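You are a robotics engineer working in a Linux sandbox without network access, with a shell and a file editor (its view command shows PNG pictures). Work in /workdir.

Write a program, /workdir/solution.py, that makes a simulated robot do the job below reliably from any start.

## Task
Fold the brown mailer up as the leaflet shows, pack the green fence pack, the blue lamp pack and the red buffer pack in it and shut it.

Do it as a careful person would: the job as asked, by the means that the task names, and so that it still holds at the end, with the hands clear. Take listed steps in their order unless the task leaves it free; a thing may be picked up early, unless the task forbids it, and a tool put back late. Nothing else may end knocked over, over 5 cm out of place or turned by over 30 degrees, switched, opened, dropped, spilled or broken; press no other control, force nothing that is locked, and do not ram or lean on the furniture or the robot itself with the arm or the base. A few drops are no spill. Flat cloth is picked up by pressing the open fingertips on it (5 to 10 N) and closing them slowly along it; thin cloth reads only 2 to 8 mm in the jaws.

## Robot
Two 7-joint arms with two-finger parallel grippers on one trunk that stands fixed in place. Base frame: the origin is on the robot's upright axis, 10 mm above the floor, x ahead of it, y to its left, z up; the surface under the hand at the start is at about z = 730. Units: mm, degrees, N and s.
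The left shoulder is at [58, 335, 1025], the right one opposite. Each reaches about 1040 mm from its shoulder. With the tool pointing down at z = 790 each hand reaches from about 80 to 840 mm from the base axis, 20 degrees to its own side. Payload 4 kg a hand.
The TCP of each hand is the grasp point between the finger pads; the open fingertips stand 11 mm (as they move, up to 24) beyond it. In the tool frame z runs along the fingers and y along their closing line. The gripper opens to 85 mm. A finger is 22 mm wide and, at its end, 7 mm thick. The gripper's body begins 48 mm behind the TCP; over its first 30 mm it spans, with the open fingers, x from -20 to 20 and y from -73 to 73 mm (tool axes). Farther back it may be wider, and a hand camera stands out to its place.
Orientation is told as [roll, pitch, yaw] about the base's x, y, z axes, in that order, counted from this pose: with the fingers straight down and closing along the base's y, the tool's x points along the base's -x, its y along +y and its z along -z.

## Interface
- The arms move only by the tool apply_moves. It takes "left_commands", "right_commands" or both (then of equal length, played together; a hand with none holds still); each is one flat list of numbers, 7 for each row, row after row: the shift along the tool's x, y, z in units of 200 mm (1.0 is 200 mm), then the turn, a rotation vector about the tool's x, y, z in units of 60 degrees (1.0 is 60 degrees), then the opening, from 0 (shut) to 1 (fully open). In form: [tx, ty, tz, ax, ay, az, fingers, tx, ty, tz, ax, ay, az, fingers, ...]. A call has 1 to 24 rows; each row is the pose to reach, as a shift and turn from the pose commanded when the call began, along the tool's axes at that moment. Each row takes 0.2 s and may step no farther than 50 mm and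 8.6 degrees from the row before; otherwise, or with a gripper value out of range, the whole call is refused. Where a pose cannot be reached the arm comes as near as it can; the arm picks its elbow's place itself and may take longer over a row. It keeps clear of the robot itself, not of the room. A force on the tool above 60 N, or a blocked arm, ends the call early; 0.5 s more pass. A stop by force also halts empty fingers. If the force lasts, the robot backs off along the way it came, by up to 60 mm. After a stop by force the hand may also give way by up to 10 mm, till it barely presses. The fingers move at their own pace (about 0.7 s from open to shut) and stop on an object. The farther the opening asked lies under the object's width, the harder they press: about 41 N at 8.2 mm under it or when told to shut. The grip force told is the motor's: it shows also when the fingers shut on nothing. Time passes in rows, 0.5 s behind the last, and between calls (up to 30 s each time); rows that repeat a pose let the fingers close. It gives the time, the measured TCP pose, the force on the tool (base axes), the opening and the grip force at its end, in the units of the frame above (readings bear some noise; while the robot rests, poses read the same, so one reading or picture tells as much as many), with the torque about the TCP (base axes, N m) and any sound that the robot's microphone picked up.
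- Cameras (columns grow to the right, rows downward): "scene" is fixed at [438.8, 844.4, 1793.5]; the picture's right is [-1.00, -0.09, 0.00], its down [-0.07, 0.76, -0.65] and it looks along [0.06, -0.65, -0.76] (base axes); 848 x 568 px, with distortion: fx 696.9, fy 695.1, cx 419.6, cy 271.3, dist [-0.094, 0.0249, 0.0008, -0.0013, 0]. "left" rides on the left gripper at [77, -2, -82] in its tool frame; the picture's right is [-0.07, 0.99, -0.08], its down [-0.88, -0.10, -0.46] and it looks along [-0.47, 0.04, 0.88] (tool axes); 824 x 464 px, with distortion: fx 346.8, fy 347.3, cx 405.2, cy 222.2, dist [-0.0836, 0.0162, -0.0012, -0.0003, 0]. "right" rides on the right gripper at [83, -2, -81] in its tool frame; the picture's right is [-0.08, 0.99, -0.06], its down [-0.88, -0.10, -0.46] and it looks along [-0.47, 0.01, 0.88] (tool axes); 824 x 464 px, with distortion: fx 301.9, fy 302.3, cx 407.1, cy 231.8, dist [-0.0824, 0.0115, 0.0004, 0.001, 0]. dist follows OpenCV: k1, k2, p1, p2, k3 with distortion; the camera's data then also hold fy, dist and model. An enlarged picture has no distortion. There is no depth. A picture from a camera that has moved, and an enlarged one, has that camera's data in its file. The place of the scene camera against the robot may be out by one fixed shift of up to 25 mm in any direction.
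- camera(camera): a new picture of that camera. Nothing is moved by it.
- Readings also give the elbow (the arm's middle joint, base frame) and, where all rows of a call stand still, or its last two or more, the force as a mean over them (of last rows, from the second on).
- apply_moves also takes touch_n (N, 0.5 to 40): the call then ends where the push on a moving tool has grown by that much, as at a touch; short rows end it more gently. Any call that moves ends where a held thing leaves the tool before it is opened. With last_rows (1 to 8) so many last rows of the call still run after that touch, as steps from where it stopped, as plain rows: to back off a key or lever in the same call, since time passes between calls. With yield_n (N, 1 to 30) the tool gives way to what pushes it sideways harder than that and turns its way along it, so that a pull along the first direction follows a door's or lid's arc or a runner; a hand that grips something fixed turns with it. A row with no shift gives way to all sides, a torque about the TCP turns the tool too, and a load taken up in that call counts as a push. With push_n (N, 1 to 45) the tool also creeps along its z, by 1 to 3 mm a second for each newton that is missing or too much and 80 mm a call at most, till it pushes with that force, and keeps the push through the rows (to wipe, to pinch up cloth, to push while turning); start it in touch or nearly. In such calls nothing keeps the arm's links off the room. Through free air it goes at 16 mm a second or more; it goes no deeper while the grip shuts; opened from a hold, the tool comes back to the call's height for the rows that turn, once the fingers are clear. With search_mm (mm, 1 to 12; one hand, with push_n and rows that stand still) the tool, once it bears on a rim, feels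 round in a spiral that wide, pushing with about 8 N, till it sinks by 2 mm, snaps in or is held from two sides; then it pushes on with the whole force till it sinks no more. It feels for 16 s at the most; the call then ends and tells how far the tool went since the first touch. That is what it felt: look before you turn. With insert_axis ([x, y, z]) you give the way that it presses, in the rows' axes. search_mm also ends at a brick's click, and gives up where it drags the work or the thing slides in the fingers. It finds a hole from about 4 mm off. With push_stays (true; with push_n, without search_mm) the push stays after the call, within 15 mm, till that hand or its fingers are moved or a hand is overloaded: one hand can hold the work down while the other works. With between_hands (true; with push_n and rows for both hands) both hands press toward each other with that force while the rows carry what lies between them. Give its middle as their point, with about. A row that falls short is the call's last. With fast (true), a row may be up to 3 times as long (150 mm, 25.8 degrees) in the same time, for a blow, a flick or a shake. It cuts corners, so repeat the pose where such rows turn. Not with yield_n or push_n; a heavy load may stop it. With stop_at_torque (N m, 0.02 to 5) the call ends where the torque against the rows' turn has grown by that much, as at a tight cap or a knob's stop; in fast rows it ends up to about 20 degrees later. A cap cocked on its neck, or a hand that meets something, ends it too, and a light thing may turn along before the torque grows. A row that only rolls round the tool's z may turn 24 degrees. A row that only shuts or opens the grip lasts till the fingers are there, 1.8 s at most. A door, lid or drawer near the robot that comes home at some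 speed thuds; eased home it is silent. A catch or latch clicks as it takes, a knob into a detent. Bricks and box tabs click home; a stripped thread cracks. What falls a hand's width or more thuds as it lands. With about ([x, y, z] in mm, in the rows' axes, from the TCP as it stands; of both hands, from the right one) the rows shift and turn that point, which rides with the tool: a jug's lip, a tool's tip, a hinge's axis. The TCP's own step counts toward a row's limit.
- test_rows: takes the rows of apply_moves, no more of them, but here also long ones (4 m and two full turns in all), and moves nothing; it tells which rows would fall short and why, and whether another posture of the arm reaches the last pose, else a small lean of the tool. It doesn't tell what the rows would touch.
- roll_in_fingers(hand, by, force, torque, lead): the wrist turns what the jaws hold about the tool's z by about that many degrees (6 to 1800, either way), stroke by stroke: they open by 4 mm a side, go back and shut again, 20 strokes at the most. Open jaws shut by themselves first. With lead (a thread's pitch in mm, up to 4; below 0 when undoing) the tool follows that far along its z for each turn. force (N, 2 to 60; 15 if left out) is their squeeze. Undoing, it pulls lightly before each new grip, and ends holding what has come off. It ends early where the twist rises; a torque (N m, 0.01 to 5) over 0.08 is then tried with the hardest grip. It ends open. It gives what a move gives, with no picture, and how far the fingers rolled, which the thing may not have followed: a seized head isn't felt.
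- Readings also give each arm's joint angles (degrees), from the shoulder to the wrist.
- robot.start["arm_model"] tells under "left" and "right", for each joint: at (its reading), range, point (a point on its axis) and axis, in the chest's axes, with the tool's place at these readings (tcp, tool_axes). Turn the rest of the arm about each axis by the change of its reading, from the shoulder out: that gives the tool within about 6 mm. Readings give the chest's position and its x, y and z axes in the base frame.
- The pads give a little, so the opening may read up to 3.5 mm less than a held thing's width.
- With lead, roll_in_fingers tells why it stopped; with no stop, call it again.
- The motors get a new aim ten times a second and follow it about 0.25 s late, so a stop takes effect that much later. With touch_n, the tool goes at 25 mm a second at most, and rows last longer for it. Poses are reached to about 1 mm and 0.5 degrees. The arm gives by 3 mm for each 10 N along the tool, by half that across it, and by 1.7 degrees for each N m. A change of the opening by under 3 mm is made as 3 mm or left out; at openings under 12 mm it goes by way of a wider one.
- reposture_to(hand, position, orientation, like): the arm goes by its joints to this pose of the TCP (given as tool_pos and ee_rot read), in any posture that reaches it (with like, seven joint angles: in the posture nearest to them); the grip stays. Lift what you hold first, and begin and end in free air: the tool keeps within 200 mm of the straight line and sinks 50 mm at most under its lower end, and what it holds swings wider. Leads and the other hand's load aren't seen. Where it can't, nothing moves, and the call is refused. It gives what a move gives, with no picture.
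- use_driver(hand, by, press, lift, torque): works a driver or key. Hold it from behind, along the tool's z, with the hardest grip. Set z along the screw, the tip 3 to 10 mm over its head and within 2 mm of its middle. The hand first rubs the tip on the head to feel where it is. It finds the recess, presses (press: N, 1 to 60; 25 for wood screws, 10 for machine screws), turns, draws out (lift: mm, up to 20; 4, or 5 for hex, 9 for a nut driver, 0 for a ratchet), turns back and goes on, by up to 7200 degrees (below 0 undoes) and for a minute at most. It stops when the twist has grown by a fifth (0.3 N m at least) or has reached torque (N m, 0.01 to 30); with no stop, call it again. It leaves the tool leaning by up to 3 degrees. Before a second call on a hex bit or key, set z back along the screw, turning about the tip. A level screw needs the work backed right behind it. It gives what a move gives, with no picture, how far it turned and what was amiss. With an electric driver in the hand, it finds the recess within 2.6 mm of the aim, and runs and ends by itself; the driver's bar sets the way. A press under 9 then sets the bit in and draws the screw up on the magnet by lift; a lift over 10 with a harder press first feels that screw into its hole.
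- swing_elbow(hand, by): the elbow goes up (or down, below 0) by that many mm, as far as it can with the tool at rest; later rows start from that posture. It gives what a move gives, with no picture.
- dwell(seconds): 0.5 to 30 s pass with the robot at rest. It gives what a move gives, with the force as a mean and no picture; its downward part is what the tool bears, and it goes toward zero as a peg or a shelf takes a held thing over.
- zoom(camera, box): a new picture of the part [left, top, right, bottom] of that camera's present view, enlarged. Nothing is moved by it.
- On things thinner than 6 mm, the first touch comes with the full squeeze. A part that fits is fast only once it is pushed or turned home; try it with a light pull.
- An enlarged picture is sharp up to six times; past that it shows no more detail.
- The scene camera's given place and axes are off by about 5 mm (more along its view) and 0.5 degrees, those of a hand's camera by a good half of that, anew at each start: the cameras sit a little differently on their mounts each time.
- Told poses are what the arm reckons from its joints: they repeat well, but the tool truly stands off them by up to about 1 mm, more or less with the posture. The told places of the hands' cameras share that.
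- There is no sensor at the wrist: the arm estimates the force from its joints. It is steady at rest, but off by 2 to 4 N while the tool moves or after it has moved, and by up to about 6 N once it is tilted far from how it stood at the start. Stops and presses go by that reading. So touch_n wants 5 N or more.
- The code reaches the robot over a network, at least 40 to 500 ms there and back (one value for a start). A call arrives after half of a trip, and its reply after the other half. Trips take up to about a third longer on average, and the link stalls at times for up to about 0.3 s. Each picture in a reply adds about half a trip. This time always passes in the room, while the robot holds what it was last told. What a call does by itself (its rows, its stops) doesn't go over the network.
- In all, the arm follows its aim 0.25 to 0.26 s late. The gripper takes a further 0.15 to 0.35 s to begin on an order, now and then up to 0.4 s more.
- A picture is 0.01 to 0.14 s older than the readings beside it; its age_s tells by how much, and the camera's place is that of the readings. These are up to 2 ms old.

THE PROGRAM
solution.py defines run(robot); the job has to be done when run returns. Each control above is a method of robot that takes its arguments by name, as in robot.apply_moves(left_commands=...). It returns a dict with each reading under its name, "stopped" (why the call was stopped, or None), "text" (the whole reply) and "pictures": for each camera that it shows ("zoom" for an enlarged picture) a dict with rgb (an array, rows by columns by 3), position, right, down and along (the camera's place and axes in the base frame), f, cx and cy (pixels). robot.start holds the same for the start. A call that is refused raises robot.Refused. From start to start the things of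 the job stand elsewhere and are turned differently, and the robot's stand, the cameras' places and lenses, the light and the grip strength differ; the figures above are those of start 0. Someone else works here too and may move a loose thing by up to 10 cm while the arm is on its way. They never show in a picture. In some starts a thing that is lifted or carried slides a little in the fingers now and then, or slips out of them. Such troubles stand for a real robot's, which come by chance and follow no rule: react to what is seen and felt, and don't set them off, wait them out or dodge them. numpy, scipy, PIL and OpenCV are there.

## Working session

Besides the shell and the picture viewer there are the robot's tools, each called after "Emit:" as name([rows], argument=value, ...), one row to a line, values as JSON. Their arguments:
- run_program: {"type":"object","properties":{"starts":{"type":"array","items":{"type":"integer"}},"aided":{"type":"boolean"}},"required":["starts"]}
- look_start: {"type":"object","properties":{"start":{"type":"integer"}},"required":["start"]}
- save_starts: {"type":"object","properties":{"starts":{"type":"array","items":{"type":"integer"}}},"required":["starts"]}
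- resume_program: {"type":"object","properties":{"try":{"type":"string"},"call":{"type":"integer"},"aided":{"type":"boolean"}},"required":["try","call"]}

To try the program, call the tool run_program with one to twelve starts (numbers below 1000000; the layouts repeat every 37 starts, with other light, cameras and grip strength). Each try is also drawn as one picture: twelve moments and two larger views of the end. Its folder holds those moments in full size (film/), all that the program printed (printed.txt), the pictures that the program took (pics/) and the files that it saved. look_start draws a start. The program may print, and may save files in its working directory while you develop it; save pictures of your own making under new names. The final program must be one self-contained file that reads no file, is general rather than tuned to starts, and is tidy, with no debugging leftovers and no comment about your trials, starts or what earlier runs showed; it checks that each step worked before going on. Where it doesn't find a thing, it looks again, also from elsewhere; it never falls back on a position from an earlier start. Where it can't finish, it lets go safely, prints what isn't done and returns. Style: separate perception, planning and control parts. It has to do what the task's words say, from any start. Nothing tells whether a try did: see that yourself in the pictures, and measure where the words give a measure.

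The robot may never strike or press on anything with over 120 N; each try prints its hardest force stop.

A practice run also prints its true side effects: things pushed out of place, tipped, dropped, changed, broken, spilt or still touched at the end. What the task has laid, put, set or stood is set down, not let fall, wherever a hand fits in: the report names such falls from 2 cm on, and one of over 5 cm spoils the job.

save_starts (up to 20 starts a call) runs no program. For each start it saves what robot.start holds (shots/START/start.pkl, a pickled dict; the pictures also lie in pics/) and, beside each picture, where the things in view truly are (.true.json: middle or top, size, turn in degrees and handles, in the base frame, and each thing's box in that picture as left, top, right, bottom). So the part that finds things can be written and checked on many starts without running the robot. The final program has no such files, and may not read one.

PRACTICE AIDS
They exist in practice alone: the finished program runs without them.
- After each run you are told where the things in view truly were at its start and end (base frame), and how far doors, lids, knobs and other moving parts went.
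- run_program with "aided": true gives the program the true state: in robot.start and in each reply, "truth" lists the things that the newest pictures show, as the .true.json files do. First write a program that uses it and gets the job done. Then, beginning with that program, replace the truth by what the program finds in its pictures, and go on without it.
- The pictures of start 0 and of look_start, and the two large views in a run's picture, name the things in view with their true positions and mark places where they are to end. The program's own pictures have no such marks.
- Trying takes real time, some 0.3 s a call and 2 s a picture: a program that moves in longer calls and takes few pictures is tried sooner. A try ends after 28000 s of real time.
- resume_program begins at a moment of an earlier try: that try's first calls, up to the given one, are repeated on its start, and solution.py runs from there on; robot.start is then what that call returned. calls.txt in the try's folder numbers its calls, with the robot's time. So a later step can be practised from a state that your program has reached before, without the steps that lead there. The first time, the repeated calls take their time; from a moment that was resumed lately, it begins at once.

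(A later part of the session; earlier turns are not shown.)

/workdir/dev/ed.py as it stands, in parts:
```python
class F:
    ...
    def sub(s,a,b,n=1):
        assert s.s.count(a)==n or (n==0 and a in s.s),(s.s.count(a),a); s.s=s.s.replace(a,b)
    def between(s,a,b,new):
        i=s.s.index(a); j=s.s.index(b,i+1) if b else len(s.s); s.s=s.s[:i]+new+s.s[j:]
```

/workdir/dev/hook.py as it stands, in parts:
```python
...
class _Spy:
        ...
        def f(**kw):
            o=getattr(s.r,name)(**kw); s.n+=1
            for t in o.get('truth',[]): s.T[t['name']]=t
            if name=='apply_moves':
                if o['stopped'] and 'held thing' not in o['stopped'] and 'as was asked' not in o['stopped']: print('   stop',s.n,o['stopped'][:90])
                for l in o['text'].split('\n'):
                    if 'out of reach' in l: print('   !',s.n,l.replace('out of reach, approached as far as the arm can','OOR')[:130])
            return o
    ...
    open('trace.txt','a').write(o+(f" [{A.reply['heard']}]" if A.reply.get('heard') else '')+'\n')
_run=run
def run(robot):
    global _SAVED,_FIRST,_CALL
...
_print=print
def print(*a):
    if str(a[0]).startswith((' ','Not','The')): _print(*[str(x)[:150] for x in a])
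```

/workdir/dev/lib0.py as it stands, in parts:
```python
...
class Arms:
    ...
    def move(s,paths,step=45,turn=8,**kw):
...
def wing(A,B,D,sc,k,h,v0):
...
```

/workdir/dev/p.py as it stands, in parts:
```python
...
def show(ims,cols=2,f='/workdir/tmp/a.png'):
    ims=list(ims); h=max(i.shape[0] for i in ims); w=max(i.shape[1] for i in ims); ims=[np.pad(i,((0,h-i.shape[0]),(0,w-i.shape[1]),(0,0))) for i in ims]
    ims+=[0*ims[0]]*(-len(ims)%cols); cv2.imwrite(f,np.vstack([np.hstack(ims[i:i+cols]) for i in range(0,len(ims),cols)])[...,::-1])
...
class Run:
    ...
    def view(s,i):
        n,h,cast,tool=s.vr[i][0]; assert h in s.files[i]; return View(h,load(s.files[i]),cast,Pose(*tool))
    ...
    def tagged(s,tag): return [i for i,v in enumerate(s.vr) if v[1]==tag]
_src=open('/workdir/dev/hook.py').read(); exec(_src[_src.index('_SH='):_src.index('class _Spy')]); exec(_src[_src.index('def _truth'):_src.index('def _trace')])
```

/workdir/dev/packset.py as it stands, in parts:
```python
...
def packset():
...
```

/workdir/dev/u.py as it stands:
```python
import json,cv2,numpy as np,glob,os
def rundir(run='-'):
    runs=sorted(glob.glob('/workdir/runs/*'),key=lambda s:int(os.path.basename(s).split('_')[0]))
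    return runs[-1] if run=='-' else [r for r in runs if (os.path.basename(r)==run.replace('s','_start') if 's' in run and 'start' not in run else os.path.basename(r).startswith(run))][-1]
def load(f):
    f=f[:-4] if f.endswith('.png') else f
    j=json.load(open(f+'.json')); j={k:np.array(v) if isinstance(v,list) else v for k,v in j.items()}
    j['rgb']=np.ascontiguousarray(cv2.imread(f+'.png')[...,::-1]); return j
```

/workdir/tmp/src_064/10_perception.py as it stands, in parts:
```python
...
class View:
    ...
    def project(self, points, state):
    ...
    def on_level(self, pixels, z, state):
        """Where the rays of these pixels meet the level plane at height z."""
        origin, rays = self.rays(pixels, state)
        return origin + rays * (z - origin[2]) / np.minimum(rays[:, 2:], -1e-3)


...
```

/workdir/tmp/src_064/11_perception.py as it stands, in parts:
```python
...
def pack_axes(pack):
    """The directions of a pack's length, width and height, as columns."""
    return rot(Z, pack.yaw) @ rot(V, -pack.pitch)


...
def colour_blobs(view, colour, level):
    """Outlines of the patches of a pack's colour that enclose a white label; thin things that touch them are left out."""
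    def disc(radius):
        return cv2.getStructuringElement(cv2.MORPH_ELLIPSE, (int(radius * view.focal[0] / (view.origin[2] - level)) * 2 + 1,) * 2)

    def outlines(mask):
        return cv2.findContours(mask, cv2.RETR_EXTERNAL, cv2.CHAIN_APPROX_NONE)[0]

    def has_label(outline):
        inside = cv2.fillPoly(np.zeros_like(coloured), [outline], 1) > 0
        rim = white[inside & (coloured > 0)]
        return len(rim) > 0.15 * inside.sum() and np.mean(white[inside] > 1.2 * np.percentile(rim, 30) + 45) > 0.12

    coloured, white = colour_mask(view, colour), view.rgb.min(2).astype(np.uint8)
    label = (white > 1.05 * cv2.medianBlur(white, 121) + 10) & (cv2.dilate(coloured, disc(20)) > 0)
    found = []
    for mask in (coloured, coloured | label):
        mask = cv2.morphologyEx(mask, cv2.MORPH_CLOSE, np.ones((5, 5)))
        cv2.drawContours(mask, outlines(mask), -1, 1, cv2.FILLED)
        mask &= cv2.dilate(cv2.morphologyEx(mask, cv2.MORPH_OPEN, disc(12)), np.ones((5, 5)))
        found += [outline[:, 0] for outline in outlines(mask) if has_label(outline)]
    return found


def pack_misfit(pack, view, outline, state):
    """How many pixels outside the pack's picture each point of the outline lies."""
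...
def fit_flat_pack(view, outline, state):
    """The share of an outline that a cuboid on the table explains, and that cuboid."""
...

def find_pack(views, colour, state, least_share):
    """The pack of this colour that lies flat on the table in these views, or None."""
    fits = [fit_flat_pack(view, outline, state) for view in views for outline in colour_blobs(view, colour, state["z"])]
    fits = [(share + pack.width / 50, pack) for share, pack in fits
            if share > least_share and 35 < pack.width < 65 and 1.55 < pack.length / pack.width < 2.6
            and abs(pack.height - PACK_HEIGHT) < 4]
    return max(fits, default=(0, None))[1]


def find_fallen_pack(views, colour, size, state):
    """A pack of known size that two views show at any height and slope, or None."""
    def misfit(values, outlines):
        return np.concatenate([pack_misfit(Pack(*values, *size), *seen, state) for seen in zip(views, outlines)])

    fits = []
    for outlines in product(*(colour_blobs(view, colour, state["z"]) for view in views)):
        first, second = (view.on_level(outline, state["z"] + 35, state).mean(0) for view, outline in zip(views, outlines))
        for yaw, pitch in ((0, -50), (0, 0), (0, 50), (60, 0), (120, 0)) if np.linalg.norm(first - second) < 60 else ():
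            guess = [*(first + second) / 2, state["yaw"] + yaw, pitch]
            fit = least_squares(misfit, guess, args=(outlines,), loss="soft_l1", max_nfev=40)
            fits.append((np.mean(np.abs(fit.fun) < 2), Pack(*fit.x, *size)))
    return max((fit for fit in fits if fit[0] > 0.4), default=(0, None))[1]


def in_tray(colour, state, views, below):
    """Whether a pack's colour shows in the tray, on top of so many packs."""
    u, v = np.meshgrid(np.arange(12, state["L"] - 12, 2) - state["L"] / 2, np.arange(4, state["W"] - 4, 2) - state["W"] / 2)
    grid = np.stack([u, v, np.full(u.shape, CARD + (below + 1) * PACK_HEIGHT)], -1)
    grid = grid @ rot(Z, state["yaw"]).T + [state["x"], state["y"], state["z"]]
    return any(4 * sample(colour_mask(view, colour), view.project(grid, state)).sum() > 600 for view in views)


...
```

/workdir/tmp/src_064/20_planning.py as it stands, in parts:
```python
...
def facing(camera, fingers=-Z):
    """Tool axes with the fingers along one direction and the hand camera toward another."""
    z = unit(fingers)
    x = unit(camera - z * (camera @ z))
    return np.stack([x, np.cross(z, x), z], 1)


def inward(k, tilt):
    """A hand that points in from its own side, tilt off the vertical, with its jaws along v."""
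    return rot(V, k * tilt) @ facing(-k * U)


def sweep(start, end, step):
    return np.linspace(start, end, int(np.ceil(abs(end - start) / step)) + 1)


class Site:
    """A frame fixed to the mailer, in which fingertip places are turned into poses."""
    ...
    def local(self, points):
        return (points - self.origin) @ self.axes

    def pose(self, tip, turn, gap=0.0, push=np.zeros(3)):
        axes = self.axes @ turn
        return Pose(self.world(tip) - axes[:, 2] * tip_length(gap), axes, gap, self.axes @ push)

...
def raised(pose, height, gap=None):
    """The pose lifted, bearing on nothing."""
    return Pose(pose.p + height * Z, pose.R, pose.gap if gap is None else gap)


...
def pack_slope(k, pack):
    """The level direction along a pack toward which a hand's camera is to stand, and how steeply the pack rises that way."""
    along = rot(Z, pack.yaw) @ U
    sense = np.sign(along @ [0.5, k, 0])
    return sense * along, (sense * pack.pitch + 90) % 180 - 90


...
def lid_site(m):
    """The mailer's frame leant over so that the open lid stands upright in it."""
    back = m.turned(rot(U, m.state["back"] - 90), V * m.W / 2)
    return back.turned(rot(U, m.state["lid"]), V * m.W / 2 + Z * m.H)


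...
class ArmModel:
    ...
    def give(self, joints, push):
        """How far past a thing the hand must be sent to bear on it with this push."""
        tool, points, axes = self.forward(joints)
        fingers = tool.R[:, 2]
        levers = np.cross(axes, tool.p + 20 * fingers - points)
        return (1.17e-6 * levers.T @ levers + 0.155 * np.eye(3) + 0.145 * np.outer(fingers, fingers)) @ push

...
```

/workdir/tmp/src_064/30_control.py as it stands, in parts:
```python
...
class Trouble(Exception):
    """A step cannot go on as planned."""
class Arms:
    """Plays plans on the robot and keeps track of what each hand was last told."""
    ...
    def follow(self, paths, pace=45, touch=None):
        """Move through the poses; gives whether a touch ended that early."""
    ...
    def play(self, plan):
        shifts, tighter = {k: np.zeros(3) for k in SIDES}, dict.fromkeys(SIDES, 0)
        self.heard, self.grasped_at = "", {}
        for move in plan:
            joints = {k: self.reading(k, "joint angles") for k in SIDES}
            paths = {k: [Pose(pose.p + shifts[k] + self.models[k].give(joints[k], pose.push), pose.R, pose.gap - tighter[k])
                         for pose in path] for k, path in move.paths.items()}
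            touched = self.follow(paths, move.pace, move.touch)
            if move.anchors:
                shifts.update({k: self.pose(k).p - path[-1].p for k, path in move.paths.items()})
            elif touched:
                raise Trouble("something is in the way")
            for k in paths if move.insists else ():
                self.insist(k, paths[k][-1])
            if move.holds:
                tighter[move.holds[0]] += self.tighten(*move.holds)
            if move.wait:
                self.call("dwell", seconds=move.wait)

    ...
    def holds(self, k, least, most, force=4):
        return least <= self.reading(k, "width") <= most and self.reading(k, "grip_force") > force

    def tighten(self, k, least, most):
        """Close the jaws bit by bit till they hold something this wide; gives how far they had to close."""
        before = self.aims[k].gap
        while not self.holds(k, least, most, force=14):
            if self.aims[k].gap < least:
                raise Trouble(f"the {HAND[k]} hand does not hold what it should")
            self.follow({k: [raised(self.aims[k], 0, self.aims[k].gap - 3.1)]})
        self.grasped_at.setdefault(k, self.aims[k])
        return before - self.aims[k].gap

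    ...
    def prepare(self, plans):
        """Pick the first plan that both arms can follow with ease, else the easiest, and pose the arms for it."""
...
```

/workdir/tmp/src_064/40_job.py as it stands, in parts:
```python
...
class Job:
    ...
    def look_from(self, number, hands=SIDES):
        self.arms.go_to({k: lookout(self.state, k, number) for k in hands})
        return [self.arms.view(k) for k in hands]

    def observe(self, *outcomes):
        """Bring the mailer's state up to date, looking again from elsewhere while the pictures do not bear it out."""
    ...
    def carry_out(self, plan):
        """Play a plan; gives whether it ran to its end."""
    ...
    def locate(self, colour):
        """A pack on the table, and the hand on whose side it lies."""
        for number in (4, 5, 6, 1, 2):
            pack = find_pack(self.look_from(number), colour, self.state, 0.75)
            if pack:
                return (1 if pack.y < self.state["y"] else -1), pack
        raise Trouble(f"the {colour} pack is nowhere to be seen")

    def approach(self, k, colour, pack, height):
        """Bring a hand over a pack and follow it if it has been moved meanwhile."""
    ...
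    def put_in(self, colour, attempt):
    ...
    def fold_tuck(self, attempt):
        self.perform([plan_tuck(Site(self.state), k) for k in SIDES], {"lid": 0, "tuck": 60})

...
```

View /workdir/tmp/a.png

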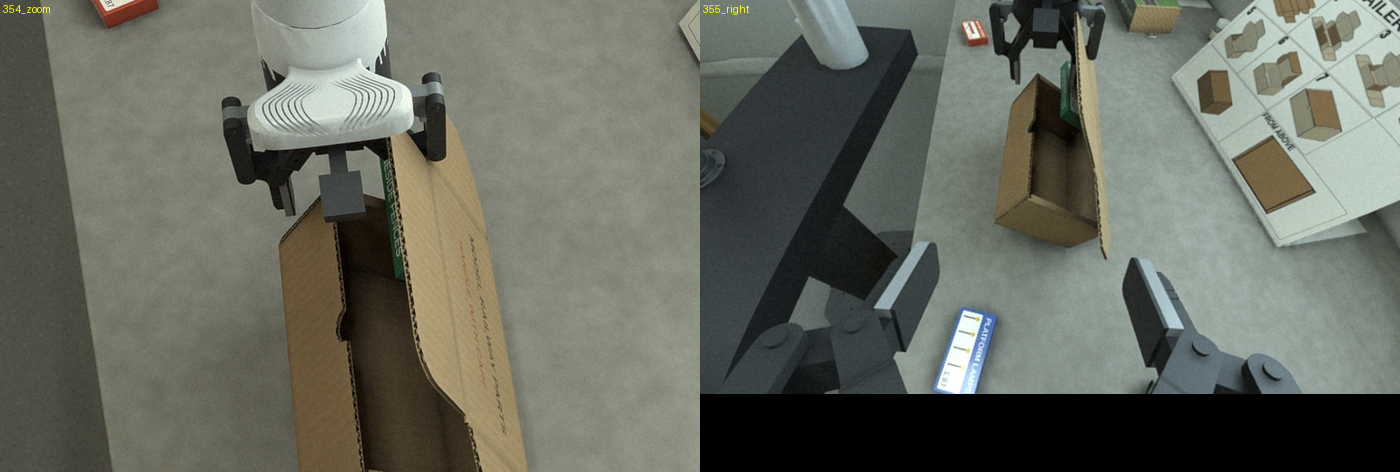

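```bash
cd /workdir && cat dev/ed.py && cat > /tmp/e.py <<'E'
import sys; sys.path.insert(0,'/workdir/dev')
from ed import F
with F('20') as f:
    f.between('def pack_slope(k, pack):','def lid_site(m):','''def beyond_wall(m, pack):
    """How far outside the nearer side wall a pack's middle lies."""
    return abs(m.local(np.array(pack[:3]))[0]) - m.L / 2


def lies_in_tray(m, pack):
    """Whether a pack is inside the walls and leaves room for the lid, its wings and its tuck flap."""
    middle, extent = m.local(np.array(pack[:3])), np.abs(m.axes.T @ pack_axes(pack)) @ pack[5:] / 2
    return all(np.abs(middle) + extent < [m.L / 2 - WING_INSET, m.W / 2 - CARD, m.H - CARD])


def lean_in_tray(m, tip, gap):
    """The lean at which the knuckles keep best clear of the lid and the front wall."""
    def intrusion(lean):
        knuckles = [(s, tip + rot(U, lean) @ [0, s * across, behind])
                    for across, behind in ((gap / 2 + 31.5, 46), (70, 97)) for s in SIDES]
        return max(0, *(s * v - m.W / 2 + (8 if z > m.H + 40 else 3) for s, (_, v, z) in knuckles if s > 0 or z < m.H + 4))

    return min(range(-10, 31), key=lambda lean: intrusion(lean) + 0.1 * abs(lean))


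def pack_grip(m, k, pack):
    """For a grip across a pack: the fingertips' place, the hand's axes and the tilt at which it holds the pack level."""
    along = rot(Z, pack.yaw) @ U
    sense = np.sign(along @ [0.5, k, 0])
    along, slope = sense * along @ m.axes, (sense * pack.pitch + 90) % 180 - 90
    tip, beyond = m.local(np.array(pack[:3])) + (PACK_GRIP - pack.height / 2) * Z, beyond_wall(m, pack)
    if beyond > ON_WALL:
        # Next to the mailer the hand tilts outward, so that it passes the wing.
        tilt = np.clip(slope, 25 if beyond < m.H + 20 else 0, 45)
        return tip, rot(np.cross(along, Z), tilt) @ facing(along), tilt - slope
    # The fingers come down inside the side wall, also where the pack lies right across its top.
    tip -= max(0, beyond + 23) * (np.sign(tip[0]) * U + sin(min(abs(slope), 30)) * Z)
    lean = lean_in_tray(m, tip, pack.width + 10)
    return tip - pack.width / 2 * abs(sin(lean)) * Z, rot(U, lean) @ facing(along), -slope


def over_pack(m, k, pack, height):
    tip, turn, _ = pack_grip(m, k, pack)
    return m.pose(tip + height * Z, turn, OPEN)


def plan_pack(m, k, pack, below):
    """Take a pack by its long sides and set it down in the middle of the tray, on those below it."""
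    tip, turn, tilt = pack_grip(m, k, pack)
    gap, held = pack.width - 5, (k, pack.width - 12, pack.width + 6)
    high, rest = m.H + 32 + abs(pack.pitch) / 3, CARD + below * PACK_HEIGHT + PACK_GRIP
    low, uneven = max(m.H - 10, rest + 22), pack.width * abs(turn[2, 1])

    def at_pack(short, opening):
        return m.pose(tip - short * turn[:, 2], turn, opening)

    def tray(u, z, opening=gap, lean=0):
        # On its way in and out the hand keeps off the open lid, so that its knuckles pass the wing.
        return m.pose([k * u, -0.75 * lean, z], rot(U, lean) @ inward(k, np.clip(tilt, 0, 35)), opening)

    if beyond_wall(m, pack) > ON_WALL:
        wide = pack.width + 13
        arrive = [Move({k: [at_pack(80, wide), at_pack(30, wide)]}, pace=25)]
        carry = [raised(at_pack(0, gap), high - tip[2]), tray(m.L / 2 + 85, high, lean=11), tray(0, high, lean=11)]
    else:
        wide, clear = pack.width + 10, 17 + uneven + 0.3 * abs(tilt)
        arrive = [Move({k: [m.pose([tip[0], tip[1] - 15, m.H + 50], rot(U, 8) @ turn, 25)]}, pace=25),
                  Move({k: [at_pack(clear, 25)]}, pace=5, touch=8), Move({k: [at_pack(clear, wide)] * 4})]
        carry = [tray(0, max(low, tip[2] + 25))]
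    down = [tray(0, z) for z in (*sweep(low - 4, rest + 14, 5), *sweep(rest + 12, CARD - 4, 2))]
    return arrive + [Move({k: [at_pack(6 + uneven, wide)]}, pace=5, touch=8),
                     Move({k: [at_pack(0, wide)]}, pace=3, touch=6, anchors=True),
                     Move({k: [at_pack(1, gap)]}, holds=held),
                     Move({k: [raised(at_pack(0, gap), 25)]}, pace=8, holds=held), Move({k: carry}, pace=25, holds=held),
                     Move({k: [tray(0, low)]}, pace=5, touch=8, holds=held), Move({k: down}, touch=6, anchors=True, holds=held),
                     Move({k: [raised(down[-1], 0, pack.width + 8)]}), Move({k: [raised(down[-1], 20, pack.width + 8)]}, pace=8),
                     Move({k: [raised(down[-1], m.H, 20), tray(0, high, 20, 11), tray(m.L / 2 + 100, high + 30, 20, 11)]}, pace=25)]


''')
    f.sub("TUCKED = 66 ","ON_WALL = 4           # a pack whose middle lies farther than this outside a side wall is down on the table\nTUCKED = 66 ")
with F('40') as f:
    f.sub("over_pack(k, pack, height, OPEN)","over_pack(Site(self.state), k, pack, height)")
    f.between('    def put_in(self, colour, attempt):','    def fold_tuck(self, attempt):','''    def put_in(self, colour, attempt):
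        k, pack = self.locate(colour)
        below = len(self.packed)
        self.arms.prepare([plan_pack(Site(self.state), k, pack, below)])
        pack = self.approach(k, colour, pack, 115 + 30 * attempt)
        for _ in range(TRIES):
            pack = None if self.carry_out(plan_pack(Site(self.state), k, pack, below)) else self.stranded(k, colour, pack)
            if not pack:
                break
        from_above = self.look_from(8, [k])
        self.observe()
        if lies_in_tray(Site(self.state), pack) if pack else in_tray(colour, self.state, from_above, below):
            self.packed.append(colour)

    def stranded(self, k, colour, pack):
        """Where a pack lies that has slipped from the hand in, on or next to the tray; None if it is not there."""
        self.observe()
        pack = find_fallen_pack(self.look_from(7, [k]) + self.look_from(8, [k]), colour, pack[5:], self.state)
        return pack if pack and beyond_wall(Site(self.state), pack) < self.state["H"] + 20 else None

''')
E
python3 /tmp/e.py; sed -n 1,110p src/10_perception.py
```

```text
class F:
    def __init__(s,f): s.f=f if '/' in f else __import__('glob').glob(f'/workdir/src/{f}*')[0]; s.s=open(s.f).read()
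    def __enter__(s): return s
    def __exit__(s,t,*a):
        if t is None: open(s.f,'w').write(s.s)
    def sub(s,a,b,n=1):
        assert s.s.count(a)==n or (n==0 and a in s.s),(s.s.count(a),a); s.s=s.s.replace(a,b)
    def between(s,a,b,new):
        i=s.s.index(a); j=s.s.index(b,i+1) if b else len(s.s); s.s=s.s[:i]+new+s.s[j:]
# ======================================================================================
# Perception
# ======================================================================================

COARSE = 4            # the overlap search works on pictures shrunk by this factor
PLACE = {"x": 8, "y": 8, "yaw": 4}   # about how far a step may shift the mailer
PACK_COLOURS = {"green": (-0.3, 0.42), "blue": (-0.95, -0.05), "red": (0.8, -0.3)}   # warmth and greenness

Pack = namedtuple("Pack", "x y z yaw pitch length width height")
Edges = namedtuple("Edges", "panel first second share pixel normal")


def chroma(rgb):
    """Warmth (red over blue) and greenness of each pixel, neither of which depends on shade."""
    red, green, blue = np.moveaxis(np.log(rgb + 4), -1, 0)
    return np.stack([red - blue, green - (red + blue) / 2], -1)


def colour_cast(rgb):
    """The commonest chroma in a wide view, which is that of the grey table and room."""
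    smooth = cv2.GaussianBlur(rgb.astype(np.float32), (0, 0), 1.5)
    values = chroma(smooth)[(smooth.min(2) > 50) & (smooth.max(2) < 245)]
    edges = np.linspace(-0.3, 0.3, 61)
    counts = cv2.GaussianBlur(np.histogram2d(*values.T, bins=[edges, edges])[0], (0, 0), 1.5)
    counts *= np.exp(-(edges[:-1, None] / 0.2) ** 2)
    return edges[list(np.unravel_index(counts.argmax(), counts.shape))] + 0.005


def sample(image, pixels):
    """Bilinear samples of an image at a two-dimensional array of pixels; zero outside it."""
    pixels = pixels.astype(np.float32)
    return cv2.remap(image, pixels[..., 0], pixels[..., 1], cv2.INTER_LINEAR)


def mount_keys(hand):
    """Names, in a state, of the shift and turn that correct a hand camera's given place."""
    return [f"{hand} camera {part}" for part in ("x", "y", "z", "rx", "ry", "rz")]


class View:
    """A hand camera's picture, with the parts of it that show card."""

    def __init__(self, hand, picture, cast, tool):
        self.hand = hand
        self.origin = np.array(picture["position"], float)
        self.axes = np.array([picture["right"], picture["down"], picture["along"]], float).T
        self.focal = np.array([picture["f"], picture.get("fy", picture["f"])])
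        self.centre = np.array([picture["cx"], picture["cy"]])
        self.dist = np.array(picture.get("dist", np.zeros(5)), float)
        self.rgb = picture["rgb"].astype(np.float32)
        smooth = cv2.GaussianBlur(self.rgb, (0, 0), 1.0)
        self.warm, self.green = np.moveaxis(chroma(smooth) - cast.astype(np.float32), -1, 0)
        brown = np.abs(self.green - 0.04 * self.warm) < 0.05 + 0.15 * self.warm
        self.card = (np.clip(self.warm / 0.15 - 0.4, 0, 1) * brown).astype(np.float32)
        self.redness = self.rgb[..., 0] - np.float32(np.exp(cast[0])) * self.rgb[..., 2]
        self.clear = self.clear_of_fingers(tool)
        self.votes = cv2.resize((2 * self.card - 1) * self.clear, None, fx=1 / COARSE, fy=1 / COARSE,
                                interpolation=cv2.INTER_AREA)

    def clear_of_fingers(self, tool):
        rows, columns = self.card.shape
        grid = np.stack(np.meshgrid(np.arange(2, columns, 4), np.arange(2, rows, 4)), -1)
        start, rays = self.rays(grid.reshape(-1, 2), {})
        start, rays = (start - tool.p) @ tool.R, rays @ tool.R
        hidden = np.zeros(len(rays), bool)
        for x in (-13, -5, 5, 13, 22):
            _, y, z = (start + rays * (x - start[0]) / np.minimum(rays[:, :1], -1e-6)).T
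            back, out = tip_length(tool.gap) - z, np.abs(y) - tool.gap / 2
            hidden |= (back > (35 if x > 13 else -3)) & (out > np.minimum(-3, 33 - back)) & (out < 14 + 0.4 * back)
        clear = (~hidden).reshape(grid.shape[:2]).astype(np.float32)
        return cv2.resize(clear, (columns, rows), interpolation=cv2.INTER_NEAREST)

    def place(self, state):
        mount = np.array([state.get(key, 0.0) for key in mount_keys(self.hand)])
        return self.origin + self.axes @ mount[:3], self.axes @ rot(mount[3:], 1)

    def project(self, points, state):
        origin, axes = self.place(state)
        local = (points - origin) @ axes
        x, y = np.moveaxis(local[..., :2] / np.maximum(local[..., 2:], 10), -1, 0)
        k1, k2, p1, p2, k3 = self.dist
        r2 = np.minimum(x * x + y * y, 4)
        radial = 1 + r2 * (k1 + r2 * (k2 + r2 * k3)) + 2 * (p1 * y + p2 * x)
        return self.centre + self.focal * np.stack([x * radial + p2 * r2, y * radial + p1 * r2], -1)

    def rays(self, pixels, state):
        origin, axes = self.place(state)
        flat = (np.asarray(pixels, float) - self.centre) / self.focal
        flat = cv2.undistortPoints(flat[:, None], np.eye(3), self.dist)[:, 0]
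        return origin, np.c_[flat, np.ones(len(flat))] @ axes.T

    def on_level(self, pixels, z, state):
        """Where the rays of these pixels meet the level plane at height z."""
        origin, rays = self.rays(pixels, state)
        return origin + rays * (z - origin[2]) / np.minimum(rays[:, 2:], -1e-3)


def slab_corners(view, posed):
    """Corners of all panels as slabs: the face that the camera sees and the lit part of the cut edge."""
    corners = []
    for outline, normal in posed.values():
        toward = normal * np.sign((view.origin - outline[0]) @ normal)
        corners += [outline + toward * CARD / 2, outline + toward * CARD * 0.2]
    return np.concatenate(corners)


def panel_hulls(view, state, posed):
    """Pixels of the slabs' corners and, for each panel, the indices of those that outline it."""
    pixels = view.project(slab_corners(view, posed), state)
    hulls, first = [], 0
```

```bash
cd /workdir && cat > /tmp/e.py <<'E'
import sys; sys.path.insert(0,'/workdir/dev')
from ed import F
with F('30') as f:
    f.sub("shifts, tighter = {k: np.zeros(3) for k in SIDES}, dict.fromkeys(SIDES, 0)","shifts, tightened = {k: np.zeros(3) for k in SIDES}, {}")
    f.sub("""            paths = {k: [Pose(pose.p + shifts[k] + self.models[k].give(joints[k], pose.push), pose.R, pose.gap - tighter[k])
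                         for pose in path] for k, path in move.paths.items()}""",
"""            paths = {k: [Pose(pose.p + shifts[k] + self.models[k].give(joints[k], pose.push), pose.R,
                              tightened.get((k, pose.gap), pose.gap)) for pose in path] for k, path in move.paths.items()}""")
    f.sub("""                tighter[move.holds[0]] += self.tighten(*move.holds)
""","""                k = move.holds[0]
                tightened[k, move.paths.get(k, [self.aims[k]])[-1].gap] = self.tighten(*move.holds)
""")
    f.sub('''gives how far they had to close."""
        before = self.aims[k].gap
''','''gives the opening that this takes."""
''')
    f.sub("return before - self.aims[k].gap","return self.aims[k].gap")
with F('/workdir/dev/hook.py') as f:
    f.sub("_run=run\n",'''if 'drops' in _OPT:
    _DROPS=[[float(x) for x in g.split(',') if x] for g in _OPT['drops'].split('/')]; _pp=plan_pack; _play=Arms.play; TRIES=8
    class _PL(list): pass
    def plan_pack(m,k,pack,below):
        p=_PL(_pp(m,k,pack,below)); p.args=(m,k,pack,below); return p
    def _play2(s,plan):
        if isinstance(plan,_PL):
            m,k,pack,below=plan.args; tip,turn,tilt=pack_grip(m,k,pack)
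            if beyond_wall(m,pack)<m.H+20: _print(' est',np.round(m.local(np.array(pack[:3]))).astype(int).tolist(),'p%.0f lean%.0f'%(pack.pitch,np.degrees(np.arcsin(turn[1,2]))),end=';')
            if _DROPS[below]:
                i=max(i for i,mv in enumerate(plan) if mv.pace==25 and mv.holds); high=m.H+32+abs(pack.pitch)/3
                _play(s,plan[:i]); g=s.aims[k].gap; u=m.L/2+_DROPS[below].pop(0)
                t=lambda u,g: m.pose([k*u,-8,high],rot(U,11)@inward(k,np.clip(tilt,0,35)),g)
                s.follow({k:[raised(s.aims[k],max(0,high-tip[2]-25))]+[t(m.L/2+85,g)]*int(beyond_wall(m,pack)>4)+[t(u+75,g)]},25)
                s.follow({k:[t(u+50,g),t(u-25,pack.width+4)]+[t(0,pack.width+4)]*int(u>25)},25)
                T=[e for e in s.robot.camera(camera='scene').get('truth',[])+s.reply.get('truth',[]) if list(PACK_COLOURS)[below] in e['name'] and 'pack' in e['name']]
                _print('\\n drop %.0f ->'%(k*u),T and (np.round(m.local(np.array(T[0]['centre']))).astype(int).tolist(),'yaw',round((T[0]['yaw']-m.state['yaw']+90)%180-90),'tilt',T[0]['tilt']),end=';')
                raise Trouble('')
        _play(s,plan)
    Arms.play=_play2
_run=run
''')
    f.sub("    if str(a[0]).startswith((' ','Not','The'))","    if str(a[0]).startswith((' ','Not','The')) and a[0]!='  interrupted: '")
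E
python3 /tmp/e.py; dev/mk from=064s3:12,064s4:12 last=14 scene=0 drops=0,-15,-45/-10,15,45/-8,-30,-100
```

```text
064_start3 call 280
064_start4 call 247
```

Emit:
resume_program(try="064_start3", call=280, aided=true)

```text
start 3: the program ran to its end; ended at 801 s after 150 calls; force stops 0; side effects: none; picture: runs/067_start3/film.png
truly, at the start (base frame, mm): brown mailer middle [484.0, 88.0, 746.0], turned -114.0 degrees; green fence pack middle [464.0, 444.0, 753.0], turned -73.0 degrees; brown mailer inside top [487.0, 87.0, 747.0], turned -114.0 degrees; blue lamp pack middle [439.0, -224.0, 752.0], turned -99.0 degrees; red buffer pack middle [326.0, 451.0, 753.0], turned -67.0 degrees; brown mailer left inner wall middle [575.0, 293.0, 746.0], turned to 0.0 degrees (shut 90.0, open 0.0); brown mailer left front ear middle [450.0, 247.0, 746.0], turned to -0.0 degrees (shut 90.0, open 0.0); brown mailer left wall top middle [559.0, 257.0, 746.0], turned to 0.0 degrees (shut 90.0, open 0.0); brown mailer left outer wall middle [543.0, 220.0, 746.0], turned to -0.0 degrees (shut 90.0, open 0.0); blue plug middle [520.0, 599.0, 751.0], turned 77.0 degrees; brown mailer right front ear middle [343.0, 8.0, 746.0], turned to -0.0 degrees (shut 90.0, open 0.0); brown mailer right outer wall middle [425.0, -44.0, 746.0], turned to -0.0 degrees (shut 90.0, open 0.0); brown mailer right wall top middle [408.0, -80.0, 746.0], turned to 0.0 degrees (shut 90.0, open 0.0); brown mailer right inner wall middle [392.0, -116.0, 746.0], turned to 0.0 degrees (shut 90.0, open 0.0); red plug middle [618.0, 596.0, 751.0], turned -165.0 degrees; yellow plug middle [526.0, 642.0, 751.0], turned 101.0 degrees
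truly, at the end (base frame, mm): brown mailer middle [493.0, 23.0, 746.0], turned -89.0 degrees; green fence pack middle [486.0, 237.0, 753.0], turned 90.0 degrees; blue lamp pack middle [439.0, -224.0, 752.0], turned -99.0 degrees; red buffer pack middle [326.0, 451.0, 753.0], turned -67.0 degrees; brown mailer left lid wing middle [554.0, 148.0, 878.0], turned to 1.1 degrees (shut 90.0, open 0.0); brown mailer right lid wing middle [555.0, -100.0, 878.0], turned to 4.1 degrees (shut 90.0, open 0.0); brown mailer tuck flap middle [556.0, 24.0, 970.0], turned to 0.2 degrees (shut 90.0, open 0.0); brown mailer left wall top middle [492.0, 127.0, 819.0], turned to 94.7 degrees (shut 90.0, open 0.0); brown mailer right wall top middle [494.0, -81.0, 819.0], turned to 93.8 degrees (shut 90.0, open 0.0); brown mailer lid middle [555.0, 24.0, 878.0], turned to 0.2 degrees (shut 90.0, open 0.0); brown mailer left back ear middle [526.0, 128.0, 781.0], turned to 89.5 degrees (shut 90.0, open 0.0); brown mailer left outer wall middle [492.0, 131.0, 783.0], turned to 89.6 degrees (shut 90.0, open 0.0); brown mailer right outer wall middle [494.0, -84.0, 783.0], turned to 89.6 degrees (shut 90.0, open 0.0); brown mailer left inner wall middle [492.0, 124.0, 782.0], turned to 84.8 degrees (shut 90.0, open 0.0); brown mailer left front ear middle [459.0, 127.0, 781.0], turned to 89.5 degrees (shut 90.0, open 0.0); brown mailer back wall middle [554.0, 24.0, 783.0], turned to 89.2 degrees (shut 90.0, open 0.0)
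truly, parts that move: brown mailer left inner wall turns from 90 (shut) to 0 (open) degrees: 0 at the start, -0.2 to 99.6 on the way, 84.8 at the end; brown mailer left front ear turns from 90 (shut) to 0 (open) degrees: -0 at the start, -17.9 to 152.3 on the way, 89.5 at the end; brown mailer left wall top turns from 90 (shut) to 0 (open) degrees: 0 at the start, 0 to 99.5 on the way, 94.7 at the end; brown mailer left outer wall turns from 90 (shut) to 0 (open) degrees: -0 at the start, -0 to 90.3 on the way, 89.6 at the end; brown mailer right front ear turns from 90 (shut) to 0 (open) degrees: -0 at the start, -17.9 to 150.6 on the way, 89.5 at the end; brown mailer right outer wall turns from 90 (shut) to 0 (open) degrees: -0 at the start, -0 to 90.3 on the way, 89.6 at the end; brown mailer right wall top turns from 90 (shut) to 0 (open) degrees: 0 at the start, 0 to 99.5 on the way, 93.8 at the end; brown mailer right inner wall turns from 90 (shut) to 0 (open) degrees: 0 at the start, 0 to 100.8 on the way, 85.6 at the end

 drop -108 -> ([-143, 4, 51], 'yaw', 0, 'tilt', 49); 12a@301 ; est [-143, 5, 49] p50 lean-0;
 drop -93 -> ([-214, -5, 9], 'yaw', -1, 'tilt', 180); 12a@318 ; 12a@327 ;  interrupted: the green pack is nowhere to be seen
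  interrupted: the green pack is nowhere to be seen
  interrupted: the green pack is nowhere to be seen
   ! 387 right hand OOR: row 8 (row 8: joint 4 at its end (1 is at the shoulder); short by 8.0 mm and 1.0 degrees)
  interrupted: the right hand fell short
   ! 401 right hand OOR: row 9 (row 9: joint 4 at its end (1 is at the shoulder); short by 31.0 mm and 3.0 degrees)
  interrupted: the right hand fell short
   ! 415 right hand OOR: row 9 (row 9: joint 4 at its end (1 is at the shoulder); short by 39.0 mm and 4.0 degrees)
  interrupted: the right hand fell short
  interrupted: the green pack is nowhere to be seen
Not done: put the green pack in, put the blue pack in, put the red pack in
```

```bash
cd /workdir && dev/t 067s3 12 0 | cut -c1-120 | sed -n 1,45p; cat dev/tpack.py; cat > /tmp/v.py <<'E'
exec(open('/workdir/dev/p.py').read())
R=Run('067s3'); t=R.tagged('12a'); t2=R.tagged('12b')
print([R.vr[i][0][:2] for i in t])
show([cv2.resize(R.view(i).rgb.astype(np.uint8),None,fx=.75,fy=.75) for i in (R.idx[303],R.idx[305],R.idx[320],t2[0])])
E
python3 /tmp/v.py
```

```text
12 put the green pack in 0
282 
287  L[-422,-24,120]g85.0f[-1,1,-5]
289  L[-422,-25,35]g70.0f[1,0,-2]
290  L[-422,-25,11]g70.0f[0,0,-1]
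291  L[-422,-24,5]g70.0f[-1,1,-2]
292  L[-423,-25,6]g55.2/16f[1,1,-5]
293  L[-422,-25,31]g55.2/16f[1,1,-4]
294  L[-183,-8,106]g55.2/16f[-2,0,-3]
295  L[0,-8,106]g61.2f[-1,0,-4]
297  L[-1,-22,205]g61.2f[-1,1,-4]
298  L[-1,-22,205]g61.2f[-1,0,-4]
299 
302  L[-204,-33,185]g85.0f[-1,1,-2]
304  L[-95,-33,185]g85.0f[-1,-1,-2]
306  L[-165,5,67]g70.4f[-1,-3,-3]
307  L[-148,5,50]g70.4f[0,-2,1]
308  L[-143,6,46]g70.4f[0,1,-1]
309  L[-145,6,47]g55.2/17f[-1,-3,2]
310  L[-144,5,71]g55.2/16f[1,-1,-2] y=23
311  L[-168,-8,123]g55.2/17f[-3,2,-3]
312  L[0,-8,123]g61.2f[1,0,-3]
314  L[1,-22,221]g61.2f[0,-1,-6]
315  L[1,-22,221]g61.2f[0,-1,-5]
316 
319  L[-204,-33,185]g85.0f[0,0,-3]
321  L[-94,-34,185]g85.0f[0,-1,-3]
323  L[-94,-34,185]g85.0f[0,1,-3]
325 
exec(open('/workdir/dev/p.py').read()); exec(open('/workdir/dev/packset.py').read())
if len(sys.argv)>1: exec(open(sys.argv[1]).read())
crops=[]; n=0; E=[]; t0=time.time(); S=packset()
def crop(v,px,txt):
    c=px.mean(0); r=max(np.ptp(px,axis=0).max()*.6,30); I=cv2.resize(cv2.getRectSubPix(v.rgb.astype(np.uint8),(int(2*r),int(2*r)),tuple(c.tolist())),(160,160)); cv2.putText(I,txt,(2,12),0,.4,(255,255,0)); crops.append(I)
for name,mk,st,P in S:
    v=mk()
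    for c in PACK_COLOURS:
        e=P.get(c); p=find_pack([v],c,st,.75); w=e and whole(v,e,st); n+=bool(w)
        if p and (not e or np.hypot(p.x-e['centre'][0],p.y-e['centre'][1])>15): print('FALSE',name,c,np.array(p),e and e['centre']); crop(v,corners(v,dict(size=p[5:],yaw=p.yaw,centre=p[:3]),st),'F '+name)
        elif w and not p: print('miss',name,c,end='; '); crop(v,corners(v,e,st),'m '+name)
        elif p: E.append([p.x-e['centre'][0],p.y-e['centre'][1],(p.yaw-e['yaw']+90)%180-90,p.length-e['size'][0],p.width-e['size'][1]])
E=np.array(E); print('\n',len(S),'views',n,'whole',len(E),'found',round(time.time()-t0),'s\n',np.percentile(E,[0,5,50,95,100],axis=0))
if crops: show(crops[:40],8)
[(283, 'left'), (284, 'right'), (288, 'left'), (300, 'left'), (301, 'right'), (303, 'left'), (305, 'left'), (317, 'left'), (318, 'right'), (320, 'left'), (322, 'left'), (324, 'left'), (326, 'left'), (327, 'right')]
```

View /workdir/tmp/a.png

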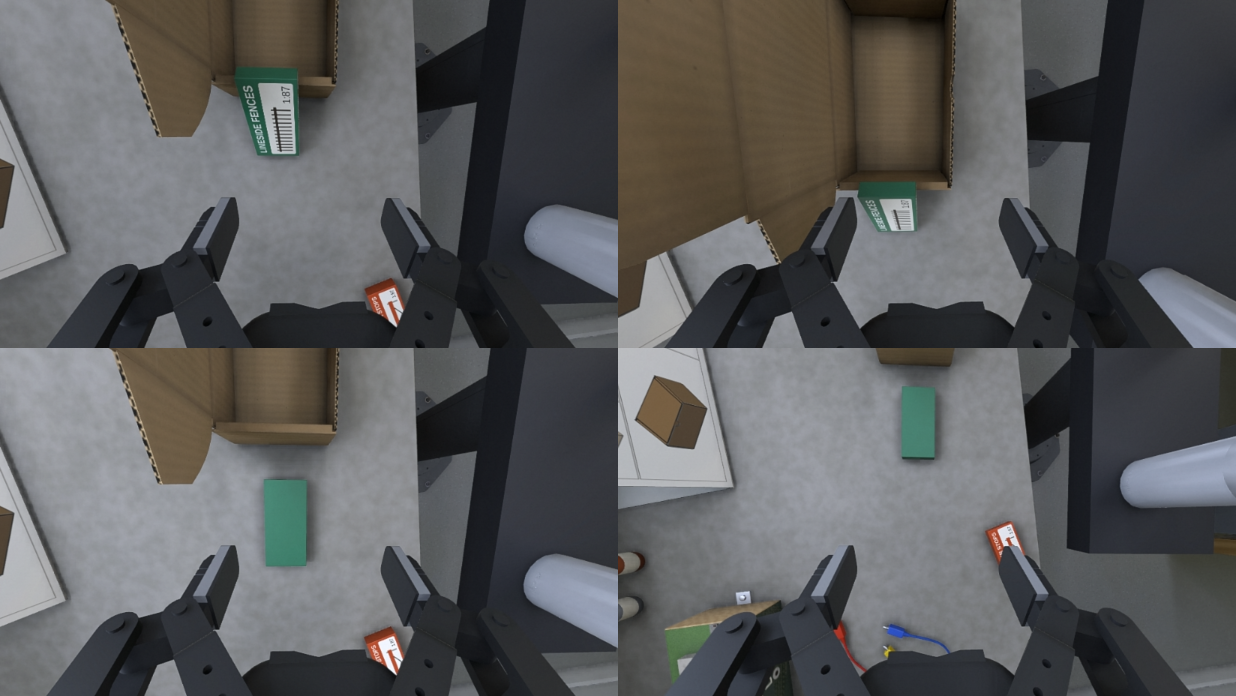

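```bash
cd /workdir && cat dev/packset.py && cat > /tmp/v.py <<'E'
exec(open('/workdir/dev/p.py').read())
R=Run('067s3'); st=R.obs[-1][5]; ims=[]
for i in R.tagged('12e')+R.tagged('12f'):
    v=R.view(i); p=find_pack([v],'green',st,.75)
    if p:
        print(R.vr[i][0][:2],np.array(p)); I=v.rgb.astype(np.uint8).copy(); c=v.project(np.array(p[:3]),st); cv2.circle(I,tuple(c.astype(int).tolist()),30,(255,0,0)); ims.append(I)
show(ims[:1],1)
E
python3 /tmp/v.py
```

```text
"""all views with known packs -> list of (name, makeview, state, {colour:truth})"""
def packset():
    out=[]
    for d in sorted(glob.glob('/workdir/shots/*'),key=lambda s:int(s.split('/')[-1])):
        s=pickle.load(open(d+'/start.pkl','rb')); T={}
        for f in glob.glob(d+'/pics/*.true.json'): T.update({e['name']:e for e in json.load(open(f))['things']})
        P={n.split()[0]:e for n,e in T.items() if n.endswith('pack')}; z=T['brown mailer']['foot_top_z'][0]
        for h in ('left','right'):
            R0=Rotation.from_euler('xyz',s[h+'_ee_rot'],degrees=True).as_matrix()@UPRIGHT; p=s['pictures'][h]
            out.append((d.split('/')[-1]+h[0],partial(View,h,p,colour_cast(p['rgb']),Pose(np.array(s[h+'_tool_pos']),R0,85)),{'z':z},P))
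    for d in sorted(glob.glob('/workdir/runs/*/views.pkl')):
        r=d.split('/')[-2]; R=Run(r)
        if not R.obs: continue
        st=R.obs[0][5]
        for i,(rec,tag,T) in enumerate(R.vr):
            P={n.split()[0]:e for n,e in T.items() if n.endswith('pack')}; tilt=np.degrees(np.arccos(-rec[3][1][2,2]))
            if tilt<40 and P: out.append((f'{r[:3]}s{r[9:]}:{i}',partial(R.view,i),st,P))
    return out
def corners(v,e,st):
    c=np.array([[x,y,z] for x in (-.5,.5) for y in (-.5,.5) for z in (-.5,.5)])*e['size']@rot(Z,e['yaw']).T+e['centre']; return v.project(c,st)
def whole(v,e,st):
    if e['centre'][2]>st['z']+14 or e.get('tilt',0)>5: return False
    px=corners(v,e,st)
    if px.min()<2 or px[:,0].max()>821 or px[:,1].max()>461: return False
    m=np.zeros(v.card.shape,np.uint8); cv2.fillConvexPoly(m,cv2.convexHull(px.astype(np.int32)),1)
    return v.clear[m>0].mean()>.98 and v.card[m>0].mean()<.15
(383, 'left') [ 836.  -386.4  751.9   96.9    0.    95.4   41.7   16.5]
(398, 'left') [ 840.4 -398.4  752.    99.9    0.    92.    44.    16.6]
```

View /workdir/tmp/a.png

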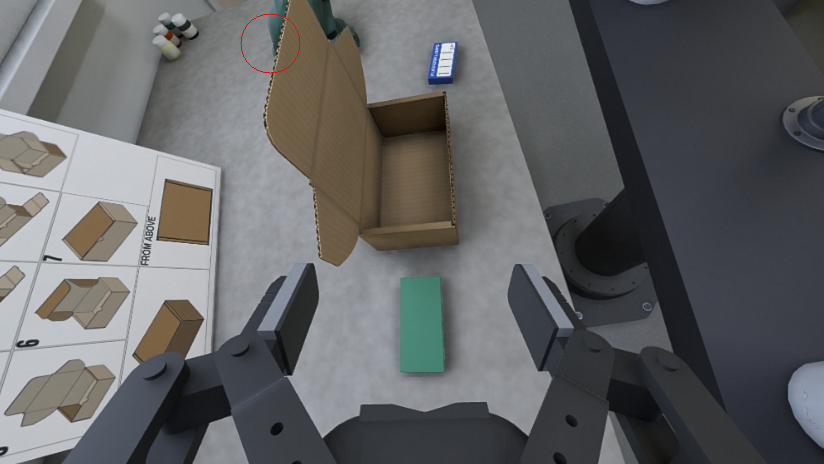

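```bash
cd /workdir && cat > /tmp/e.py <<'E'
import sys; sys.path.insert(0,'/workdir/dev')
from ed import F
with F('11') as f:
    f.sub('''"""Outlines of the patches of a pack's colour that enclose a white label; thin things that touch them are left out."""''',
          '''"""Each patch of a pack's colour, less thin things that touch it: its outline, and whether it has a white label."""''')
    f.sub("found += [outline[:, 0] for outline in outlines(mask) if has_label(outline)]",
          "found += [blob for blob in map(describe, outlines(mask)) if blob]")
    f.between("    def has_label(outline):","    coloured, white = colour_mask",'''    def describe(outline):
        inside = cv2.fillPoly(np.zeros_like(coloured), [outline], 1) > 0
        rim = white[inside & (coloured > 0)]
        if inside.sum() < 600 or len(rim) < 0.15 * inside.sum():
            return None
        return outline[:, 0], np.mean(white[inside] > 1.2 * np.percentile(rim, 30) + 45) > 0.12

''')
    f.between("def find_pack(","def in_tray(",'''def find_pack(views, colour, state, least_share):
    """The pack of this colour that lies flat on the table in these views, or None.

    A pack that lies face down shows no label, so its outline has to fit all the better.
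    """
    fits = [(*fit_flat_pack(view, outline, state), labelled)
            for view in views for outline, labelled in colour_blobs(view, colour, state["z"])]
    fits = [(labelled + share + pack.width / 50, pack) for share, pack, labelled in fits
            if share > least_share + 0.15 * (not labelled) and 35 < pack.width < 65
            and 1.55 < pack.length / pack.width < 2.6 and abs(pack.height - PACK_HEIGHT) < 4]
    return max(fits, default=(0, None))[1]


def find_fallen_pack(views, colour, size, state):
    """A pack of known size that two views show at any height and slope, or None."""
    def misfit(values, outlines):
        return np.concatenate([pack_misfit(Pack(*values, *size), *seen, state) for seen in zip(views, outlines)])

    fits = []
    for outlines in product(*([blob[0] for blob in colour_blobs(view, colour, state["z"])] for view in views)):
        first, second = (view.on_level(outline, state["z"] + 35, state).mean(0) for view, outline in zip(views, outlines))
        for yaw, pitch in ((0, -50), (0, 0), (0, 50), (60, 0), (120, 0)) if np.linalg.norm(first - second) < 60 else ():
            guess = [*(first + second) / 2, state["yaw"] + yaw, pitch]
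            fit = least_squares(misfit, guess, args=(outlines,), loss="soft_l1", max_nfev=40)
            fits.append((np.mean(np.abs(fit.fun) < 2), Pack(*fit.x, *size)))
    return max((fit for fit in fits if fit[0] > 0.4), default=(0, None))[1]


''')
with F('/workdir/dev/packset.py') as f: f.sub("e.get('tilt',0)>5","5<e.get('tilt',0)<175")
E
python3 /tmp/e.py; timeout 570 python3 dev/tpack.py 2>&1 | tail -30 | cut -c1-400
```

```text
FALSE 2l blue [ 562.9 -335.7  746.3   95.     0.    82.3   42.7   16.5] [565.0, -351.0, 746.0]
FALSE 7l green [835.9 524.7 751.3  91.1   0.   93.5  46.4  16.6] [451.0, -294.0, 751.0]
miss 37r red; FALSE 48l green [ 543.6 -172.1  747.3  103.1    0.    93.9   44.9   16.5] [554.0, -185.0, 748.0]
miss 050s10:4 green; miss 054s10:4 green; FALSE 056s7:6 green [832.9 520.6 751.3  91.    0.  101.1  42.1  16.5] [451.0, -294.0, 751.0]
FALSE 056s7:8 green [832.8 521.  751.3  90.7   0.  101.7  42.6  16.5] [451.0, -294.0, 751.0]
FALSE 056s7:10 green [833.2 520.5 751.3  91.1   0.  101.9  42.6  16.5] [451.0, -294.0, 751.0]
FALSE 059s7:6 green [833.2 520.8 751.3  91.1   0.  101.4  42.7  16.5] [451.0, -294.0, 751.0]
FALSE 059s7:12 green [832.7 520.9 751.3  91.    0.  101.8  42.5  16.4] [500.0, 56.0, 754.0]
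miss 059s7:15 green; FALSE 059s7:18 green [832.9 520.8 751.3  91.    0.  101.3  41.8  16.6] [502.0, 56.0, 754.0]
miss 059s7:21 green; FALSE 063s0:16 green [826.7 348.  738.5  81.    0.   99.8  43.3  16.4] [364.0, -362.0, 738.0]
miss 063s0:45 green; miss 063s0:51 green; miss 063s4:51 green; miss 063s4:57 green; FALSE 063s5:46 green [877.6 545.2 739.9  95.2   0.   72.4  38.7  16.8] [350.0, -455.0, 740.0]
miss 063s5:55 green; miss 063s5:61 green; miss 063s6:45 green; miss 063s6:51 green; miss 064s10:4 green; miss 064s10:51 green; miss 064s10:56 green; FALSE 064s10:56 blue [496.4 -29.9 750.2  90.9   0.  105.9  53.6  16.5] [499.0, -12.0, 771.0]
miss 064s10:57 green; FALSE 064s10:57 blue [497.9   3.4 750.2  91.2   0.  104.1  54.9  16.5] [499.0, -12.0, 771.0]
miss 064s10:61 green; miss 064s11:51 green; miss 064s11:57 green; miss 064s4:67 green; miss 064s8:36 red; miss 064s8:42 red; miss 064s8:45 green; miss 064s8:48 red; miss 064s8:50 green; miss 064s8:51 green; FALSE 064s8:51 blue [490.2  43.7 740.9  92.3   0.  106.5  47.7  16.5] [492.0, 28.0, 763.0]
miss 064s8:53 green; miss 064s9:45 green; miss 064s9:51 green; miss 067s3:32 green; 
 546 views 531 whole 602 found 130 s
 [[ -8.  -13.2  -2.7 -31.4  -9.4]
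 [ -3.3  -5.   -0.6  -5.   -2.3]
 [ -0.2  -0.   -0.   -0.2   0.1]
 [  2.9   3.1   0.7   2.6   2.5]
 [  7.6   8.5   1.6  23.7  12.2]]
```

```bash
cd /workdir && cat > /tmp/e.py <<'E'
import sys; sys.path.insert(0,'/workdir/dev')
from ed import F
with F('11') as f:
    f.sub('''        return outline[:, 0], np.mean(white[inside] > 1.2 * np.percentile(rim, 30) + 45) > 0.12
''','''        labelled = np.mean(white[inside] > 1.2 * np.percentile(rim, 30) + 45) > 0.12
        plain = len(rim) > 0.96 * inside.sum()
        return (outline[:, 0], labelled) if labelled or plain else None
''')
with F('/workdir/dev/tpack.py') as f:
    f.sub("elif w and not p:","elif w and not p and np.hypot(e['centre'][0]-500,e['centre'][1])>110:")
E
python3 /tmp/e.py; timeout 570 python3 dev/tpack.py 2>&1 | tail -30 | cut -c1-400
```

```text
FALSE 2l blue [ 562.9 -335.7  746.3   95.     0.    82.3   42.7   16.5] [565.0, -351.0, 746.0]
miss 37r red; FALSE 48l green [ 543.6 -172.1  747.3  103.1    0.    93.9   44.9   16.5] [554.0, -185.0, 748.0]
miss 050s10:4 green; miss 054s10:4 green; FALSE 063s5:46 green [877.6 545.2 739.9  95.2   0.   72.4  38.7  16.8] [350.0, -455.0, 740.0]
miss 064s10:4 green; FALSE 064s10:56 blue [496.4 -29.9 750.2  90.9   0.  105.9  53.6  16.5] [499.0, -12.0, 771.0]
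FALSE 064s10:57 blue [497.9   3.4 750.2  91.2   0.  104.1  54.9  16.5] [499.0, -12.0, 771.0]
miss 064s8:36 red; miss 064s8:42 red; miss 064s8:48 red; FALSE 064s8:51 blue [490.2  43.7 740.9  92.3   0.  106.5  47.7  16.5] [492.0, 28.0, 763.0]
miss 067s3:32 green; 
 546 views 531 whole 602 found 119 s
 [[ -8.  -13.2  -2.7 -31.4  -9.4]
 [ -3.3  -5.   -0.6  -5.   -2.3]
 [ -0.2  -0.   -0.   -0.2   0.1]
 [  2.9   3.1   0.7   2.6   2.5]
 [  7.6   8.5   1.6  23.7  12.2]]
```

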